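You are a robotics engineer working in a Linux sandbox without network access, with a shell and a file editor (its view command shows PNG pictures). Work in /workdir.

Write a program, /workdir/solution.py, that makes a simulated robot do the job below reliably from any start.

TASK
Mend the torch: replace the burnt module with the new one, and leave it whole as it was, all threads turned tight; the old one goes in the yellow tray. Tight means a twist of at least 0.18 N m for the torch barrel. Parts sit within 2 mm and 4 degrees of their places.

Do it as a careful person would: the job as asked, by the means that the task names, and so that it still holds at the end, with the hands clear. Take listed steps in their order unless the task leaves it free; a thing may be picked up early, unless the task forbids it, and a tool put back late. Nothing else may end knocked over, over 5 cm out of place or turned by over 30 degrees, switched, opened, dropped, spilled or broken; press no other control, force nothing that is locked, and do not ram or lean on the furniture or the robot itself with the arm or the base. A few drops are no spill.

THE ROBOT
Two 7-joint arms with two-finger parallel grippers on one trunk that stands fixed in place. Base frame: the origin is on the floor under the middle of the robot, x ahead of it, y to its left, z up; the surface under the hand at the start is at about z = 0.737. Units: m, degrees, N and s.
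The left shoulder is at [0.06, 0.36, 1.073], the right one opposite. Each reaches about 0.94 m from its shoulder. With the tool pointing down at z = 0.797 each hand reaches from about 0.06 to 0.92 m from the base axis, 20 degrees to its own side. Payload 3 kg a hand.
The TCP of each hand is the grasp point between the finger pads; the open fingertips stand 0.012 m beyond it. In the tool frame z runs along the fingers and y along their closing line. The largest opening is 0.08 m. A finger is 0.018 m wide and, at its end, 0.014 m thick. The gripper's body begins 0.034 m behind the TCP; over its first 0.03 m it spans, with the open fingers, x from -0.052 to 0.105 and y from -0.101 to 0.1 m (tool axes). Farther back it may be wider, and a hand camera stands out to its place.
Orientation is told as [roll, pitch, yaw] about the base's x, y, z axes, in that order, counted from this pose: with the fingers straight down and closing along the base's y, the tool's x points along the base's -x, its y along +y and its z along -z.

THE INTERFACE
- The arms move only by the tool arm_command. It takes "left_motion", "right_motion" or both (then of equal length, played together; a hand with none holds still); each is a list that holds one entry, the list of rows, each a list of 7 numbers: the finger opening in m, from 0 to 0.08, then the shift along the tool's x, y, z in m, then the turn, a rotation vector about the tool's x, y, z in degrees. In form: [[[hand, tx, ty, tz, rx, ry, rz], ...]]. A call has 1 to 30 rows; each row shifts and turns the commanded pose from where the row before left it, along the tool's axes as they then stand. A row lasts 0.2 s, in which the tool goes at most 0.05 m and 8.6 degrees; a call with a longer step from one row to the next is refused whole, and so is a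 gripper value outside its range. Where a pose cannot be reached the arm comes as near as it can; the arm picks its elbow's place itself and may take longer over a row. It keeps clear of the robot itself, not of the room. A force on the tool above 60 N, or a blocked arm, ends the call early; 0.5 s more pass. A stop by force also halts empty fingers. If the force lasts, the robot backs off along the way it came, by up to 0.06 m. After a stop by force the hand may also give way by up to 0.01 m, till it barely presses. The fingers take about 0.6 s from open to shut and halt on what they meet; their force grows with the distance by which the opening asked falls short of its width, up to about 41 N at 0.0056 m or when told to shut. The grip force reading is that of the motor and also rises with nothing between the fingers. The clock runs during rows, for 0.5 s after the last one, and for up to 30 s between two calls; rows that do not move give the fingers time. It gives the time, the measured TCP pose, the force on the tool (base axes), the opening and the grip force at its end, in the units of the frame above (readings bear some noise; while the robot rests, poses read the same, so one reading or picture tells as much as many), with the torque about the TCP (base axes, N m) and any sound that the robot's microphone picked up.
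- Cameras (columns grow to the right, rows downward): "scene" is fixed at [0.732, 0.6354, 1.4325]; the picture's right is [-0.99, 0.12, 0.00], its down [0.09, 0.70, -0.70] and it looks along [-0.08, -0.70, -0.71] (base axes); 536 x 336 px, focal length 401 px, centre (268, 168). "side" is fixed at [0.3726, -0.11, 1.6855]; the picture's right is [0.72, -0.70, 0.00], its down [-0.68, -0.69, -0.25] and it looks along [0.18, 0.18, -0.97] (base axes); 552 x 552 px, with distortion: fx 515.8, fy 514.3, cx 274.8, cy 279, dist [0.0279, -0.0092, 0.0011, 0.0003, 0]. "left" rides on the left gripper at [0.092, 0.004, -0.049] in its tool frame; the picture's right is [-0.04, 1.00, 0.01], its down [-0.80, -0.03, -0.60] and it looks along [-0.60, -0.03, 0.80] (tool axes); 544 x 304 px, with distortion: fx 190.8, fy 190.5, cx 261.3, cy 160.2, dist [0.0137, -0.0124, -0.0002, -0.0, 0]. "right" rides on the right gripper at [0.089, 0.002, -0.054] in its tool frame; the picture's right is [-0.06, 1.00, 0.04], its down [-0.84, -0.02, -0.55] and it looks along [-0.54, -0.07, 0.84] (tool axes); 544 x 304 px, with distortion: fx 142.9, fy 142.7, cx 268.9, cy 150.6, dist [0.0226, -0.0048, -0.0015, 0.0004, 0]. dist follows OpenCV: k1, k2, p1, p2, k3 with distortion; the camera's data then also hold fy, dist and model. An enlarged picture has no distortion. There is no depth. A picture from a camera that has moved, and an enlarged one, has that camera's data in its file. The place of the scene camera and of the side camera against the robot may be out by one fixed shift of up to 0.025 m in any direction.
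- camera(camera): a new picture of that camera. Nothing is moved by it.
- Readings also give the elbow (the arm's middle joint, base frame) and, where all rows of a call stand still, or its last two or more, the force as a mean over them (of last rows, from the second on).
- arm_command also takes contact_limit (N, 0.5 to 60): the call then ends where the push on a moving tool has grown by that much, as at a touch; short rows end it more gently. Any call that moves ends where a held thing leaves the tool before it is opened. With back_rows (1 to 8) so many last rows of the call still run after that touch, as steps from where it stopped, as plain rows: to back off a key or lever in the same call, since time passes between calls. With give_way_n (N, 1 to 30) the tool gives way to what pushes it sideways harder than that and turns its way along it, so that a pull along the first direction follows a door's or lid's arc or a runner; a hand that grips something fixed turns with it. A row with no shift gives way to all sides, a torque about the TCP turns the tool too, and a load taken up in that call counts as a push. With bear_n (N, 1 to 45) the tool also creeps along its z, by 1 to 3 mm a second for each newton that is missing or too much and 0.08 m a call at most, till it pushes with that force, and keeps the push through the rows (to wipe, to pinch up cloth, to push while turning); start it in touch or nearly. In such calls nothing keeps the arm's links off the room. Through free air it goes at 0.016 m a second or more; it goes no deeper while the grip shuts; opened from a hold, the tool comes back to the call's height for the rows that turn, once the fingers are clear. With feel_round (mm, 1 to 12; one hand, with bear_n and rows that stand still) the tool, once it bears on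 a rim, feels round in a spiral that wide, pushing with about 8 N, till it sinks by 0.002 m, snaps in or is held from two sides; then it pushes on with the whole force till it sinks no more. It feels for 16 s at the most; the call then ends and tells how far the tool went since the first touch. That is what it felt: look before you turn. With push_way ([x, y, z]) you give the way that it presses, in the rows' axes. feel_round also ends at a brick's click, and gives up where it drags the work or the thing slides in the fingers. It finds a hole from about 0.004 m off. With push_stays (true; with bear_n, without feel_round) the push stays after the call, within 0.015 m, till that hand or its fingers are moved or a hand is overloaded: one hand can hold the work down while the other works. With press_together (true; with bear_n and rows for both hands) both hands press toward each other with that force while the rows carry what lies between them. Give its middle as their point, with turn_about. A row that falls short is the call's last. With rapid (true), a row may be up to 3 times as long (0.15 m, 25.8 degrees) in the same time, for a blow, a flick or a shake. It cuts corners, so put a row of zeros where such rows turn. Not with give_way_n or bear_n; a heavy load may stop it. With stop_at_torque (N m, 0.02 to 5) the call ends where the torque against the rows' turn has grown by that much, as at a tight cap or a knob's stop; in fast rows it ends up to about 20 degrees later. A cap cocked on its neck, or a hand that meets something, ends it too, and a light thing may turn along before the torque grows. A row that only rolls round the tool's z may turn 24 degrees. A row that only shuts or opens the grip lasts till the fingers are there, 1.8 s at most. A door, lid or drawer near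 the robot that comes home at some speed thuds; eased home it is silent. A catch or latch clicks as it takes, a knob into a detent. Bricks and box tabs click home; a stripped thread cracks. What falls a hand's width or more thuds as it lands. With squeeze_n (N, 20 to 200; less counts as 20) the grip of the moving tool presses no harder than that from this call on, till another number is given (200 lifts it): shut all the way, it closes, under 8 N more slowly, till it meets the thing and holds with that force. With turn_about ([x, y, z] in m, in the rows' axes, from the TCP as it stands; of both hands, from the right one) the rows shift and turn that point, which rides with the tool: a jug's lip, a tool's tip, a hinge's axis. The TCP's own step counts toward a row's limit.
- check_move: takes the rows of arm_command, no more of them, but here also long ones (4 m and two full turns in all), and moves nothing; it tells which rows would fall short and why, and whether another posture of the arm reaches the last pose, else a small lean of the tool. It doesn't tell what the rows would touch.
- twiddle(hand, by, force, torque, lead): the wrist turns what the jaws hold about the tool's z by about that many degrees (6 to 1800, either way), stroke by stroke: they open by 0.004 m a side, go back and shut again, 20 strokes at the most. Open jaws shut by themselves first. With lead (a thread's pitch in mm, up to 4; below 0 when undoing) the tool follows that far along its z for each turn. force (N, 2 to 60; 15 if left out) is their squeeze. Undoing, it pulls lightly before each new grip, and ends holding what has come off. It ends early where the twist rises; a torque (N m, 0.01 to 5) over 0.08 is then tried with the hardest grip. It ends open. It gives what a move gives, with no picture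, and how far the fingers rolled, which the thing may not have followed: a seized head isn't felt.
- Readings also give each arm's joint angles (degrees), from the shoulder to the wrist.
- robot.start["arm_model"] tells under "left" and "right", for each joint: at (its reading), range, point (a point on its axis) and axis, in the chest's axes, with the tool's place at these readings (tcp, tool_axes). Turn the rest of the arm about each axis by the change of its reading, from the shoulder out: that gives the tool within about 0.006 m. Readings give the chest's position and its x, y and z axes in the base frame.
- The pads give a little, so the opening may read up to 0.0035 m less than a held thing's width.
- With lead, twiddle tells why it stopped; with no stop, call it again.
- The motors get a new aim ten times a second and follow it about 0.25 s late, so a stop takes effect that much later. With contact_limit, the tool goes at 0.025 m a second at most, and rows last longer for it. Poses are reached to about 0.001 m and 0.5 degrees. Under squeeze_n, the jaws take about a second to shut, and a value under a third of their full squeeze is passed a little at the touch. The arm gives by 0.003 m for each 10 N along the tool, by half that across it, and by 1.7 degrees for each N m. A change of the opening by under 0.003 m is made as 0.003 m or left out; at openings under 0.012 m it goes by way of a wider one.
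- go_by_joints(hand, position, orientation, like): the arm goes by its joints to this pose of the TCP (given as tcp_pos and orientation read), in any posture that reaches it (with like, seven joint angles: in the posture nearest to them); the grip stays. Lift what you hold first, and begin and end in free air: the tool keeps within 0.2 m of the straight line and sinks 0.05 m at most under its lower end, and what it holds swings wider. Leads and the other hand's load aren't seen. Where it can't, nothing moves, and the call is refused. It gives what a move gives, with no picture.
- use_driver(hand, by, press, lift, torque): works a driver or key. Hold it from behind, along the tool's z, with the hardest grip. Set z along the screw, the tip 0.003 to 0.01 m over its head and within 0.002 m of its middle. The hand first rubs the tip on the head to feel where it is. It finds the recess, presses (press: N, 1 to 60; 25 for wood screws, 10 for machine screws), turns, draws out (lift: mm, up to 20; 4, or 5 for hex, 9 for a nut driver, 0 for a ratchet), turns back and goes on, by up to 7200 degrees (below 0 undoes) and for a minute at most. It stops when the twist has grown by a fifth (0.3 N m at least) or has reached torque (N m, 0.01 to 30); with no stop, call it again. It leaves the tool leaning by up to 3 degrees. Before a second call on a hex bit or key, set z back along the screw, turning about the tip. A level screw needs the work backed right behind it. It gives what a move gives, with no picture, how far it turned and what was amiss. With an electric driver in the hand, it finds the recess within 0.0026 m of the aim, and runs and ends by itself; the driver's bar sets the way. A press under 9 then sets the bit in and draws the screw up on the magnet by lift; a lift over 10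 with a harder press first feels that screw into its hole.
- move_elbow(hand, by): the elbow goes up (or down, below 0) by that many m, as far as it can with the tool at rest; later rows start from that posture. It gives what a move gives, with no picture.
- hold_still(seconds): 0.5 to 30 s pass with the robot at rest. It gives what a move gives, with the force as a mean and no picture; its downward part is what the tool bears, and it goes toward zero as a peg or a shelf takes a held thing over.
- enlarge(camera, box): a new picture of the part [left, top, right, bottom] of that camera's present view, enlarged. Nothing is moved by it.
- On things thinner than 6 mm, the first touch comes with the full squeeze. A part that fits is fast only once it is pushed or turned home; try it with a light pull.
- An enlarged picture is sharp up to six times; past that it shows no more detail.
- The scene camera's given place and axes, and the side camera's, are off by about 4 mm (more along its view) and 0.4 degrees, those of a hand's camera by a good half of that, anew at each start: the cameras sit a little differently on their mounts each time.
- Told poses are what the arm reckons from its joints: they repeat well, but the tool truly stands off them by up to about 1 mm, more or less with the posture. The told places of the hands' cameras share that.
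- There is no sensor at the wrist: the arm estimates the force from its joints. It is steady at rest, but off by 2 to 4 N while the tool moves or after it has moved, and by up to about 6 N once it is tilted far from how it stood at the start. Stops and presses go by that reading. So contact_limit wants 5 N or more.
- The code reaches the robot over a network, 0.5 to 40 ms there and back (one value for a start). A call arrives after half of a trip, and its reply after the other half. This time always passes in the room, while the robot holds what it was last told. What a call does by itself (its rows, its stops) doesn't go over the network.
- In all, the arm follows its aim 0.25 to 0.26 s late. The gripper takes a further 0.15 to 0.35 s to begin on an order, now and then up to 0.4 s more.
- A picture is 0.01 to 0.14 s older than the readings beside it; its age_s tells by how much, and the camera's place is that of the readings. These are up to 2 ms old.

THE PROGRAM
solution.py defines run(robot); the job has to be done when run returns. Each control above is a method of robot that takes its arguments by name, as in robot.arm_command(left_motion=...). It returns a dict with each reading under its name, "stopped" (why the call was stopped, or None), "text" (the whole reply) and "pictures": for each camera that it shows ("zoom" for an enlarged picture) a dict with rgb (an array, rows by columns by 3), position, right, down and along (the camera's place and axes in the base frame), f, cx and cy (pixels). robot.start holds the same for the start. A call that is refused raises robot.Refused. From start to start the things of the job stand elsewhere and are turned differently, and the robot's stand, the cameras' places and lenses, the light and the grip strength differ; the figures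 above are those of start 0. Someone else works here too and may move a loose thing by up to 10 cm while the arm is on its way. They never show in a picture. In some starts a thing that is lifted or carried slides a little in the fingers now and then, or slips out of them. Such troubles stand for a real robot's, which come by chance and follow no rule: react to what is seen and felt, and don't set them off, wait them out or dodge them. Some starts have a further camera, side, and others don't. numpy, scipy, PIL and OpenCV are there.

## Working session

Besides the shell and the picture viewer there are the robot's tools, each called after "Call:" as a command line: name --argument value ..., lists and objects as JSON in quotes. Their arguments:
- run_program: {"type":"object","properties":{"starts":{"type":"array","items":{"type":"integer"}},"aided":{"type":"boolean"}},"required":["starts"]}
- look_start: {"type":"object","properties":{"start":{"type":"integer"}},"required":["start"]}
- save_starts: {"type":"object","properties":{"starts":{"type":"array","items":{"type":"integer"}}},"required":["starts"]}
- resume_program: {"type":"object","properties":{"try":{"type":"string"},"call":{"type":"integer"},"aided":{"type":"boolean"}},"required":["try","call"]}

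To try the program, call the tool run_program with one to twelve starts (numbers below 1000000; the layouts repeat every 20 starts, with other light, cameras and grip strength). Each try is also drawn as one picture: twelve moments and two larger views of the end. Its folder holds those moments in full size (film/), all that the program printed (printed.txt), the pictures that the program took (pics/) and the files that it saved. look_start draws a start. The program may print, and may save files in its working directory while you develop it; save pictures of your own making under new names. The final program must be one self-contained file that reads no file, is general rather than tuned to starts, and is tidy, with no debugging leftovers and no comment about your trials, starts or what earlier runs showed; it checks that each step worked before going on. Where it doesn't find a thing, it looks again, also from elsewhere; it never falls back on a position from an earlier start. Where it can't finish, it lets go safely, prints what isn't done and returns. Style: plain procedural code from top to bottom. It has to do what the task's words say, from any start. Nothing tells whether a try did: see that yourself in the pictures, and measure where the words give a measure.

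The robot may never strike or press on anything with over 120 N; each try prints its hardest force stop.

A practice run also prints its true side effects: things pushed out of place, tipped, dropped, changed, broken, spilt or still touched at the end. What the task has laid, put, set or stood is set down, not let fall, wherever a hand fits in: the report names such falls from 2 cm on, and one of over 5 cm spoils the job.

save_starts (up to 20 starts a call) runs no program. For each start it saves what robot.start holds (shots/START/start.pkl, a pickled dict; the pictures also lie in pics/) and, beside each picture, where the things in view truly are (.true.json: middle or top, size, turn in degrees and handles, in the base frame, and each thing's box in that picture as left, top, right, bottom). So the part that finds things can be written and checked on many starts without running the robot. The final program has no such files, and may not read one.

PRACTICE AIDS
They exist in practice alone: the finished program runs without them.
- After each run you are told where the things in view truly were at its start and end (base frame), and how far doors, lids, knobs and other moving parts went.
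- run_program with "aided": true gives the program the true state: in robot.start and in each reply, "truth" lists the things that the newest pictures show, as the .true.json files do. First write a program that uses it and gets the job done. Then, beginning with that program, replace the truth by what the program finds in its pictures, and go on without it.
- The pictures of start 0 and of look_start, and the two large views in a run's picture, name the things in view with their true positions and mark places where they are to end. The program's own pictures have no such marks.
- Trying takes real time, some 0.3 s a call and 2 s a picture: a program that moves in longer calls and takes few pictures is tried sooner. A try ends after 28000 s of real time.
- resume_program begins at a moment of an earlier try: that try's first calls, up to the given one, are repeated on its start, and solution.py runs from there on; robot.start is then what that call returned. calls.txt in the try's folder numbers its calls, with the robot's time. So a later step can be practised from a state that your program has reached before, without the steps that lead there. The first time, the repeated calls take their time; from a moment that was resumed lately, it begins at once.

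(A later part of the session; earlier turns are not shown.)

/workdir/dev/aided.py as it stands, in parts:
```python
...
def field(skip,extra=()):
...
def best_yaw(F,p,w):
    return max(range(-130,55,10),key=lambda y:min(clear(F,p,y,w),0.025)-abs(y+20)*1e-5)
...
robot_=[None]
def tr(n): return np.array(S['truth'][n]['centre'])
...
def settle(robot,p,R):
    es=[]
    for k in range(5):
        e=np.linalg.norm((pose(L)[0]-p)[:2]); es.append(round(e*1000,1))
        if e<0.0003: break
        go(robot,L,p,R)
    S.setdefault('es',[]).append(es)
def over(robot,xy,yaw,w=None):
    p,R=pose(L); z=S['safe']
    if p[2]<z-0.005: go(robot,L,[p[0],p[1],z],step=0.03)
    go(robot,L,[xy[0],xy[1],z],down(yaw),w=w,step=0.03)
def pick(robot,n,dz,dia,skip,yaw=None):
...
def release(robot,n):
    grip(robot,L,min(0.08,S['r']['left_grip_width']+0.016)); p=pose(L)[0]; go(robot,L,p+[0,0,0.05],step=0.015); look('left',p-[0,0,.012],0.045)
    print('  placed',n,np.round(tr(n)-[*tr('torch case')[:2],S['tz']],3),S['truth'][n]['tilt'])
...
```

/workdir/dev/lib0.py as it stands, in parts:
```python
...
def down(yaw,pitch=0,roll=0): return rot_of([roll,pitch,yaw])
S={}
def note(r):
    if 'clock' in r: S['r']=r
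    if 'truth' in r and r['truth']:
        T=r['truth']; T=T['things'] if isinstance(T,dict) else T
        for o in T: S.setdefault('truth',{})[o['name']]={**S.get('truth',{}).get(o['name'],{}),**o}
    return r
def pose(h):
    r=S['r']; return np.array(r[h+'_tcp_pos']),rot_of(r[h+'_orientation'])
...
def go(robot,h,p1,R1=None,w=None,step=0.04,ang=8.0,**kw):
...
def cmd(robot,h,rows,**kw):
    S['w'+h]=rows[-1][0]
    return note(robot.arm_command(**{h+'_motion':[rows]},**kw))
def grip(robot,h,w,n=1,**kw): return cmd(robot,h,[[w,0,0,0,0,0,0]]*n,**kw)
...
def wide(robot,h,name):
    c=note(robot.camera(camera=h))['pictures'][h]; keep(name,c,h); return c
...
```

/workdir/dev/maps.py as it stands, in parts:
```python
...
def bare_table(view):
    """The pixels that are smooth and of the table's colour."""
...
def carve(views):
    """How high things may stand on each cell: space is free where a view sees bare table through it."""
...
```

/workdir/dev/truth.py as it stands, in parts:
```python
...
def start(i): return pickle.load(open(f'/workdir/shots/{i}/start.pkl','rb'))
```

View /workdir/dev/m.png

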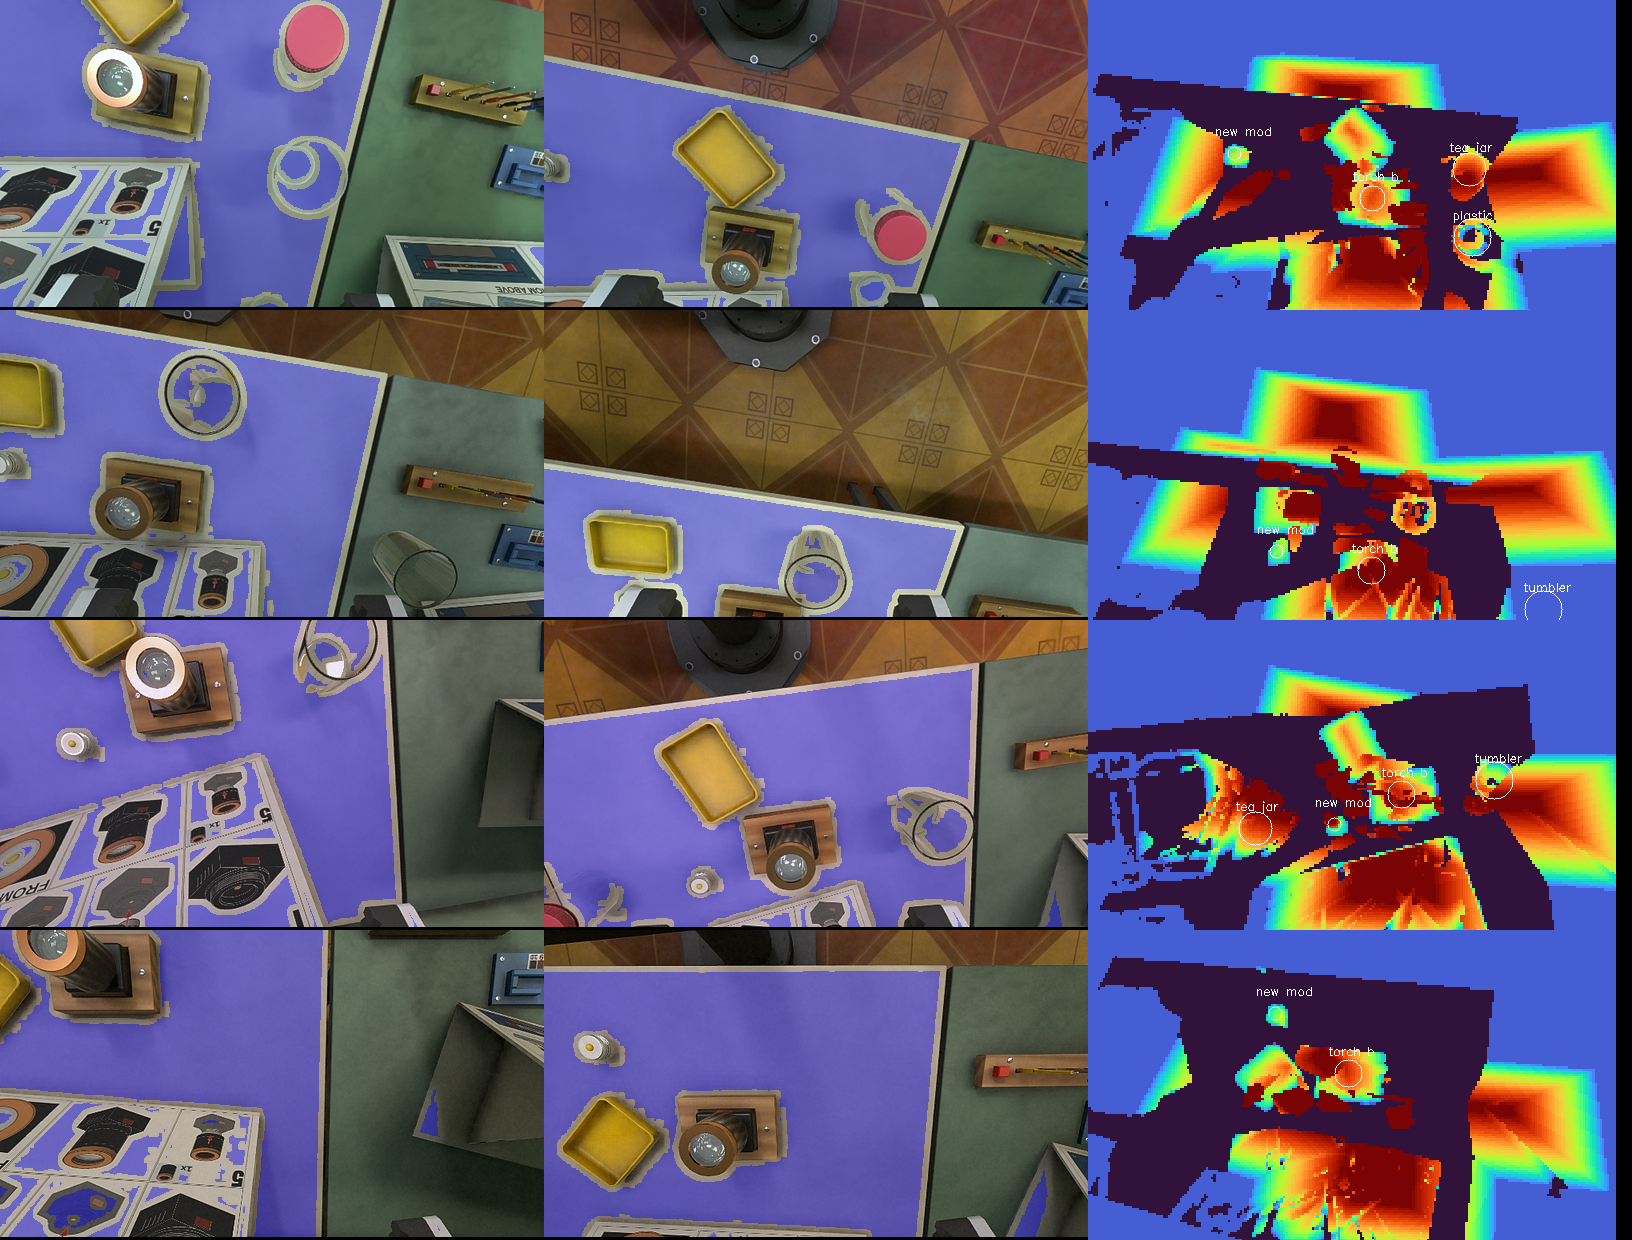

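```bash
cd /workdir
cat > dev/p_marg.py <<'E'
def job(robot):
    note(robot.start); robot_[0]=robot; S['wleft']=0.05
    r=note(robot.hold_still(seconds=0.5)); robot.start.update(r); robot.start['pictures']=note(robot.camera(camera=L))['pictures']
    T=S['truth']; b=S['b']=tr('torch case'); tz=S['tz']=T['torch reflector']['foot_top_z'][0]; S['safe']=tz+0.15; s=0.925
    n='torch reflector'; over(robot,tr(n),-20,0.06); y=best_yaw(field([n,'torch lens']),tr(n),0.06); over(robot,tr(n),y,0.06); wide(robot,L,'w')
    for sq in (25,200):
        for k,h in enumerate((13.5,15,16.5,18,20,23,26,29,32,34,36,38,40)):
            p=tr(n); p[2]=tz+h/1000; R=down(y+(k%3-1)*7); go(robot,L,p,R,step=0.01); go(robot,L,p,R); z=pose(L)[0][2]-tz
            grip(robot,L,0,squeeze_n=sq); w=S['r']['left_grip_width']; cmd(robot,L,[[0,0,0,-0.002,0,0,0]]*2)
            print(sq,round(z*1000,1),'w',w,'refl',round((T[n]['foot_top_z'][0]-tz)*1000),'lens',round((tr('torch lens')[2]-tz)*1000),T['torch lens']['tilt'])
            cmd(robot,L,[[0,0,0,0.002,0,0,0]]*2); grip(robot,L,0.055)
    O=[n,'torch lens']
    for n,dz,dia,zc,up in(('new module',0.008,0.027,0.055,0.011),('torch reflector',0.001,0.039,0.073,0.012),('torch barrel',0.0125,0.052,0.075,0.06)):
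        pick(robot,n,dz,dia,O if 'refl' in n else [n]); over(robot,b,-20); wide(robot,L,'w')
        for off in [(1.5,0),(0,1.5),(-2.2,0),(0,-2.2),(3,0),(0,3),(-4,0),(0,0)]:
            g=np.array([*tr('torch case')[:2],tz+zc+dz])+np.array([*off,0])/1000
            go(robot,L,g+[0,0,up],down(-20),step=0.01); settle(robot,g+[0,0,up],down(-20)); e=(tr(n)-tr('torch case'))[:2]*1000
            go(robot,L,pose(L)[0]-[0,0,up+0.004],step=0.0015 if up<.02 else .003,contact_limit=6); print(n,off,np.round(e),'high',round((tr(n)[2]-tz-zc)*1000,1),'tilt',T[n]['tilt'],np.round((tr(n)-tr('torch case'))[:2]*1000),S['r']['left_wrist_force'],'lens',T['torch lens']['tilt'])
        if 'barrel' not in n: release(robot,n)
    for tq in (0.3,0.3,0.3,0.3,0.5,0.7,1.0,1.4):
        r=note(robot.twiddle(hand=L,by=1500,force=25,lead=2,torque=tq)); print(tq,T[n]['yaw'],T[n]['centre'],r['fingers rolled'],r['strokes'],r['stopped'],[l for l in r['text'].split('\n') if 'sound' in l or 'crack' in l or 'heard' in l])
    release(robot,n)
E
cat dev/lib0.py dev/aided.py dev/p_marg.py > solution.py; grep -n enlarge runs/012_start24/calls.txt | sed -n '26,32p'
```

```text
156:156 184.4 s enlarge
160:160 189.6 s enlarge
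163:163 192.9 s enlarge
165:165 194.9 s enlarge
167:167 196.4 s enlarge
171:171 200.6 s enlarge
179:179 207.1 s enlarge
```

```bash
cd /workdir && sed -n '176,196p' runs/012_start24/calls.txt | tr '\n' ';'
```

```text
176 204.8 s arm_command;177 205.6 s arm_command;178 207.1 s arm_command;179 207.1 s enlarge;180 208.9 s arm_command;181 208.9 s enlarge;182 210.2 s arm_command;183 212.6 s arm_command;184 213.9 s arm_command;185 213.9 s enlarge;186 215.1 s arm_command;187 215.1 s enlarge;188 217.6 s arm_command;189 218.8 s arm_command;190 220.1 s arm_command;191 220.1 s enlarge;192 221.2 s arm_command;193 224.0 s arm_command;194 225.1 s arm_command;195 225.2 s camera;196 225.2 s enlarge;
```

Call:
resume_program --try "012_start24" --call 195 --aided true

```text
start 24: the program crashed; ended at 231 s after 4 calls; force stops 0; side effects: none; picture: runs/016_start24/film.png
truly, at the start (base frame, m): new module middle [0.39, -0.236, 0.744], turned -28.0 degrees; torch reflector middle [0.463, 0.007, 0.804], turned -97.0 degrees; torch lens middle [0.463, 0.007, 0.819], turned -97.0 degrees; torch barrel middle [0.463, 0.007, 0.8], turned -97.0 degrees; burnt module middle [0.463, 0.007, 0.786], turned -97.0 degrees; yellow tray top [0.354, -0.073, 0.735], turned 146.0 degrees; tumbler middle [0.562, 0.355, 0.777], turned -140.0 degrees; flat brown box lid flap middle [0.408, -0.376, 0.732], turned to 0.0 degrees (shut 90.0, open 0.0); flat brown box lid middle [0.398, -0.469, 0.732], turned to 0.0 degrees (shut 90.0, open 0.0); flat brown box right lid wing middle [0.506, -0.479, 0.732], turned to 0.0 degrees (shut 90.0, open 0.0); leaflet middle [0.636, -0.039, 0.863], turned -96.0 degrees; flat brown box left lid wing middle [0.29, -0.453,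 0.732], turned to 0.0 degrees (shut 90.0, open 0.0); yellow tray middle [0.354, -0.073, 0.742], turned 146.0 degrees; torch case middle [0.463, 0.007, 0.758], turned -97.0 degrees; tea jar middle [0.736, -0.394, 0.781], turned -27.0 degrees; flat brown box back wall middle [0.386, -0.566, 0.732], turned to -0.0 degrees (shut 90.0, open 0.0)
truly, at the end (base frame, m): new module middle [0.464, 0.006, 0.786], turned -28.0 degrees; torch reflector middle [0.452, 0.147, 0.744], turned -176.0 degrees; torch lens middle [0.452, 0.147, 0.76], turned -176.0 degrees; torch barrel middle [0.353, 0.087, 0.759], turned 176.0 degrees; burnt module middle [0.354, -0.073, 0.748], turned 160.0 degrees; yellow tray top [0.354, -0.073, 0.735], turned 146.0 degrees; torch case middle [0.464, 0.007, 0.758], turned -97.0 degrees; leaflet middle [0.636, -0.039, 0.863], turned -96.0 degrees; yellow tray middle [0.354, -0.073, 0.742], turned 146.0 degrees; flat brown box back wall middle [0.386, -0.566, 0.732], turned to -0.0 degrees (shut 90.0, open 0.0); flat brown box left back ear middle [0.269, -0.553, 0.732], turned to 0.0 degrees (shut 90.0, open 0.0); flat brown box lid middle [0.398, -0.469, 0.732], turned to 0.0 degrees (shut 90.0, open 0.0); flat brown box middle [0.374, -0.669, 0.732], turned -7.0 degrees; flat brown box left lid wing middle [0.29, -0.453, 0.732], turned to 0.0 degrees (shut 90.0, open 0.0); flat brown box left side middle [0.257, -0.655, 0.732], turned to 0.0 degrees (shut 90.0, open 0.0); flat brown box right back ear middle [0.503, -0.581, 0.732], turned to 0.0 degrees (shut 90.0, open 0.0)
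truly, parts that move: flat brown box lid flap turns from 90 (shut) to 0 (open) degrees: 0 at the start, 0 to 0 on the way, 0 at the end; flat brown box lid turns from 90 (shut) to 0 (open) degrees: 0 at the start, 0 to 0 on the way, 0 at the end; flat brown box right lid wing turns from 90 (shut) to 0 (open) degrees: 0 at the start, 0 to 0 on the way, 0 at the end; flat brown box left lid wing turns from 90 (shut) to 0 (open) degrees: 0 at the start, 0 to 0 on the way, 0 at the end; flat brown box back wall turns from 90 (shut) to 0 (open) degrees: -0 at the start, -0 to -0 on the way, -0 at the end; flat brown box right back ear turns from 90 (shut) to 0 (open) degrees: 0 at the start, 0 to 0 on the way, 0 at the end; flat brown box right side turns from 90 (shut) to 0 (open) degrees: 0 at the start, 0 to 0 on the way, 0 at the end; flat brown box left back ear turns from 90 (shut) to 0 (open) degrees: 0 at the start, 0 to 0 on the way, 0 at the end
Traceback (most recent call last):
  File "solution.py", line 213, in run
    with contextlib.redirect_stdout(f): job(robot)
                                        ~~~^^^^^^^
  File "solution.py", line 223, in job
    n='torch reflector'; over(robot,tr(n),-20,0.06); y=best_yaw(field([n,'torch lens']),tr(n),0.06); over(robot,tr(n),y,0.06); wide(robot,L,'w')
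                                                                ~~~~~^^^^^^^^^^^^^^^^^^
  File "solution.py", line 97, in field
    if n=='leaflet': o=S['leaf']; box(o['centre'],.42,.193,o['yaw'],lambda v:0.006+(v+.0965)*1.5)
                       ~^^^^^^^^
KeyError: 'leaf'
```

```bash
cd /workdir && cat runs/016_start24/log.txt | cut -c1-150
```

```text
(no output)
```

```bash
cd /workdir && sed -i "s/; s=0.925$/; s=0.925; S['leaf']=dict(centre=[0.636,-0.039,0.863],yaw=-96)/; s/n='torch reflector'; over(robot,tr(n),-20,0.06); y=best_yaw.*$/n='torch reflector'; y=S['r']['left_orientation'][2]/" dev/p_marg.py && cat dev/lib0.py dev/aided.py dev/p_marg.py > solution.py
```

```text
(no output)
```

Call:
resume_program --try "012_start24" --call 195 --aided true

```text
start 24: the program ran to its end; ended at 832 s after 343 calls; force stops 0; side effects: hl case tipped; hl case was pushed out of place; picture: runs/017_start24/film.png
truly, at the start (base frame, m): new module middle [0.39, -0.236, 0.744], turned -28.0 degrees; torch reflector middle [0.463, 0.007, 0.804], turned -97.0 degrees; torch lens middle [0.463, 0.007, 0.819], turned -97.0 degrees; torch barrel middle [0.463, 0.007, 0.8], turned -97.0 degrees; burnt module middle [0.463, 0.007, 0.786], turned -97.0 degrees; yellow tray top [0.354, -0.073, 0.735], turned 146.0 degrees; tumbler middle [0.562, 0.355, 0.777], turned -140.0 degrees; flat brown box lid flap middle [0.408, -0.376, 0.732], turned to 0.0 degrees (shut 90.0, open 0.0); flat brown box lid middle [0.398, -0.469, 0.732], turned to 0.0 degrees (shut 90.0, open 0.0); flat brown box right lid wing middle [0.506, -0.479, 0.732], turned to 0.0 degrees (shut 90.0, open 0.0); leaflet middle [0.636, -0.039, 0.863], turned -96.0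 degrees; flat brown box left lid wing middle [0.29, -0.453, 0.732], turned to 0.0 degrees (shut 90.0, open 0.0); yellow tray middle [0.354, -0.073, 0.742], turned 146.0 degrees; torch case middle [0.463, 0.007, 0.758], turned -97.0 degrees; tea jar middle [0.736, -0.394, 0.781], turned -27.0 degrees; flat brown box back wall middle [0.386, -0.566, 0.732], turned to -0.0 degrees (shut 90.0, open 0.0)
truly, at the end (base frame, m): new module middle [0.538, 0.005, 0.789], turned 76.0 degrees; torch reflector middle [0.55, 0.004, 0.801], turned 15.0 degrees; torch lens middle [0.561, 0.004, 0.813], turned 5.0 degrees; torch barrel middle [0.547, 0.005, 0.8], turned 72.0 degrees; burnt module middle [0.354, -0.073, 0.748], turned 160.0 degrees; yellow tray top [0.354, -0.073, 0.735], turned 146.0 degrees; torch case middle [0.519, 0.006, 0.768], turned -3.0 degrees; leaflet middle [0.637, -0.039, 0.863], turned -96.0 degrees; yellow tray middle [0.354, -0.073, 0.742], turned 146.0 degrees; tumbler middle [0.562, 0.355, 0.777], turned -140.0 degrees; flat brown box back wall middle [0.386, -0.566, 0.732], turned to -0.0 degrees (shut 90.0, open 0.0); flat brown box left back ear middle [0.269, -0.553, 0.732], turned to 0.0 degrees (shut 90.0, open 0.0); flat brown box lid middle [0.398, -0.469, 0.732], turned to 0.0 degrees (shut 90.0, open 0.0); flat brown box middle [0.374, -0.669, 0.732], turned -7.0 degrees; flat brown box left lid wing middle [0.29, -0.453, 0.732], turned to 0.0 degrees (shut 90.0, open 0.0); flat brown box left side middle [0.257, -0.655, 0.732], turned to 0.0 degrees (shut 90.0, open 0.0)
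truly, parts that move: flat brown box lid flap turns from 90 (shut) to 0 (open) degrees: 0 at the start, 0 to 0 on the way, 0 at the end; flat brown box lid turns from 90 (shut) to 0 (open) degrees: 0 at the start, 0 to 0 on the way, 0 at the end; flat brown box right lid wing turns from 90 (shut) to 0 (open) degrees: 0 at the start, 0 to 0 on the way, 0 at the end; flat brown box left lid wing turns from 90 (shut) to 0 (open) degrees: 0 at the start, 0 to 0 on the way, 0 at the end; flat brown box back wall turns from 90 (shut) to 0 (open) degrees: -0 at the start, -0 to -0 on the way, -0 at the end; flat brown box left back ear turns from 90 (shut) to 0 (open) degrees: 0 at the start, 0 to 0 on the way, 0 at the end; flat brown box left side turns from 90 (shut) to 0 (open) degrees: 0 at the start, 0 to 0 on the way, 0 at the end; flat brown box right back ear turns from 90 (shut) to 0 (open) degrees: 0 at the start, 0 to 0 on the way, 0 at the end
```

```bash
cd /workdir && cat runs/017_start24/log.txt | cut -c1-150
```

```text
25 14.1 w 0.0385 refl 3 lens 32 0
25 14.8 w 0.0377 refl 3 lens 32 0
25 17.5 w 0.0389 refl 3 lens 32 0
25 17.5 w 0.0385 refl 4 lens 33 0
25 20.6 w 0.0377 refl 3 lens 32 1
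25 23.5 w 0.0392 refl 0 lens 33 0
25 26.6 w 0.0392 refl 0 lens 32 0
25 29.1 w 0.0381 refl 4 lens 33 0
25 31.9 w 0.0385 refl 4 lens 33 0
25 34.7 w 0.0385 refl 4 lens 33 0
25 36.0 w 0.0381 refl 3 lens 32 0
25 37.5 w 0.0385 refl 3 lens 32 0
25 41.1 w 0.0377 refl 0 lens 32 0
200 13.5 w 0.0389 refl 4 lens 33 0
200 14.8 w 0.0381 refl 3 lens 32 0
200 16.4 w 0.0389 refl 3 lens 32 0
200 18.3 w 0.0389 refl 3 lens 32 0
200 20.2 w 0.0381 refl 4 lens 33 0
200 22.7 w 0.0389 refl 0 lens 33 0
200 26.2 w 0.0392 refl 0 lens 32 0
200 29.2 w 0.0377 refl 3 lens 33 0
200 32.8 w 0.0381 refl 3 lens 32 0
200 34.2 w 0.0381 refl 4 lens 33 0
200 36.0 w 0.0377 refl 4 lens 33 0
200 37.9 w 0.0377 refl 0 lens 32 0
200 39.6 w 0.0374 refl 0 lens 32 0
  grip new module t402.7 z0.0629 rel [ 0.4 -0.2  7.9] tilt 0 w 0.0263 g 23.3 F [-0.3, -0.4, -0.5]  []
  lift t404.4 z0.0929 rel [ 0.4 -0.2  7.9] tilt 0 w 0.0263 g 22.7 F [0.0, 0.5, -2.3]  []
new module (1.5, 0) [1. 0.] high 6.0 tilt 1 [1. 0.] [-0.2, 0.3, 0.5] lens 0
new module (0, 1.5) [0. 2.] high 0.0 tilt 0 [0. 0.] [-0.2, -1.9, 0.4] lens 0
new module (-2.2, 0) [-3.  1.] high 6.0 tilt 0 [-2.  0.] [1.1, -1.1, -0.2] lens 0
new module (0, -2.2) [-1. -2.] high 0.0 tilt 0 [ 0. -1.] [-0.2, 0.5, -0.4] lens 0
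new module (3, 0) [3. 0.] high 7.0 tilt 0 [3. 1.] [-1.1, 1.3, 0.3] lens 0
new module (0, 3) [-1.  3.] high 7.0 tilt 0 [-1.  1.] [-0.9, 0.6, -2.0] lens 0
new module (-4, 0) [-5.  0.] high 7.0 tilt 0 [-5.  0.] [-0.2, 0.7, -0.7] lens 0
new module (0, 0) [0. 0.] high 0.0 tilt 0 [0. 0.] [-1.1, 0.5, 1.0] lens 0
  placed new module [0.    0.    0.055] 0
  grip torch reflector t461.0 z0.0141 rel [ 0.3 -0.4  1.1] tilt 0 w 0.0381 g 20.5 F [-0.1, -0.1, -0.7]  []
  lift t462.5 z0.0439 rel [ 0.1 -0.   0.9] tilt 0 w 0.0381 g 21.2 F [0.0, -0.5, -3.6]  []
torch reflector (1.5, 0) [1. 0.] high 0.0 tilt 0 [1. 0.] [-1.1, 0.0, -0.2] lens 0
torch reflector (0, 1.5) [0. 2.] high 2.0 tilt 0 [0. 1.] [-0.4, -0.4, -1.7] lens 0
torch reflector (-2.2, 0) [-3.  0.] high 2.0 tilt 1 [-2.  0.] [0.8, 0.0, -2.0] lens 1
torch reflector (0, -2.2) [ 0. -2.] high 3.0 tilt 0 [ 0. -1.] [-1.0, 0.6, -1.8] lens 0
torch reflector (3, 0) [3. 0.] high 3.0 tilt 0 [1. 0.] [-1.4, -0.3, -0.9] lens 0
torch reflector (0, 3) [0. 3.] high 4.0 tilt 0 [0. 3.] [-0.1, 0.4, 0.7] lens 0
torch reflector (-4, 0) [-4.  0.] high 4.0 tilt 0 [-4.  0.] [-0.2, -1.1, 0.3] lens 0
torch reflector (0, 0) [0. 0.] high 0.0 tilt 0 [0. 0.] [-0.6, 0.6, 0.1] lens 0
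  placed torch reflector [0.    0.    0.073] 0
  grip torch barrel t526.0 z0.0404 rel [ 0.3  0.1 12.4] tilt 0 w 0.0522 g 20.8 F [0.1, 0.1, -1.5]  []
  lift t527.8 z0.0699 rel [ 0.6  0.  11.9] tilt 0 w 0.0522 g 20.4 F [-1.3, -1.2, -2.2]  []
torch barrel (1.5, 0) [1. 0.] high 0.0 tilt 1 [1. 0.] [-0.4, 0.7, 0.3] lens 1
torch barrel (0, 1.5) [1. 0.] high 1.0 tilt 1 [1. 0.] [-0.7, -0.3, -2.0] lens 1
torch barrel (-2.2, 0) [0. 0.] high 15.0 tilt 1 [1. 0.] [-0.3, 0.4, -2.5] lens 1
torch barrel (0, -2.2) [1. 0.] high 15.0 tilt 1 [1. 0.] [-0.8, 0.2, -3.3] lens 1
torch barrel (3, 0) [0. 0.] high 15.0 tilt 1 [0. 1.] [-0.1, -0.6, -3.1] lens 1
torch barrel (0, 3) [0. 0.] high 15.0 tilt 1 [1. 0.] [0.6, -0.1, -2.1] lens 1
torch barrel (-4, 0) [1. 1.] high 15.0 tilt 1 [1. 0.] [0.3, -0.1, -2.7] lens 1
torch barrel (0, 0) [0. 0.] high 15.0 tilt 1 [1. 0.] [-0.1, -0.1, -3.2] lens 1
0.3 104.0 [0.462, 0.013, 0.819] 1150.0 7 None []
0.3 -6.0 [0.462, -0.004, 0.808] 528.0 6 None []
0.3 -143.0 [0.455, 0.004, 0.816] 620.0 3 None []
0.3 72.0 [0.547, 0.005, 0.8] 180.0 2 the grip shut on nothing []
0.5 72.0 [0.547, 0.005, 0.8] 0.0 0 the jaws are shut, and hold nothing []
0.7 72.0 [0.547, 0.005, 0.8] 0.0 0 the jaws are shut, and hold nothing []
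1.0 72.0 [0.547, 0.005, 0.8] 0.0 0 the jaws are shut, and hold nothing []
1.4 72.0 [0.547, 0.005, 0.8] 0.0 0 the jaws are shut, and hold nothing []
  placed torch barrel [ 0.028 -0.001  0.069] 41
```

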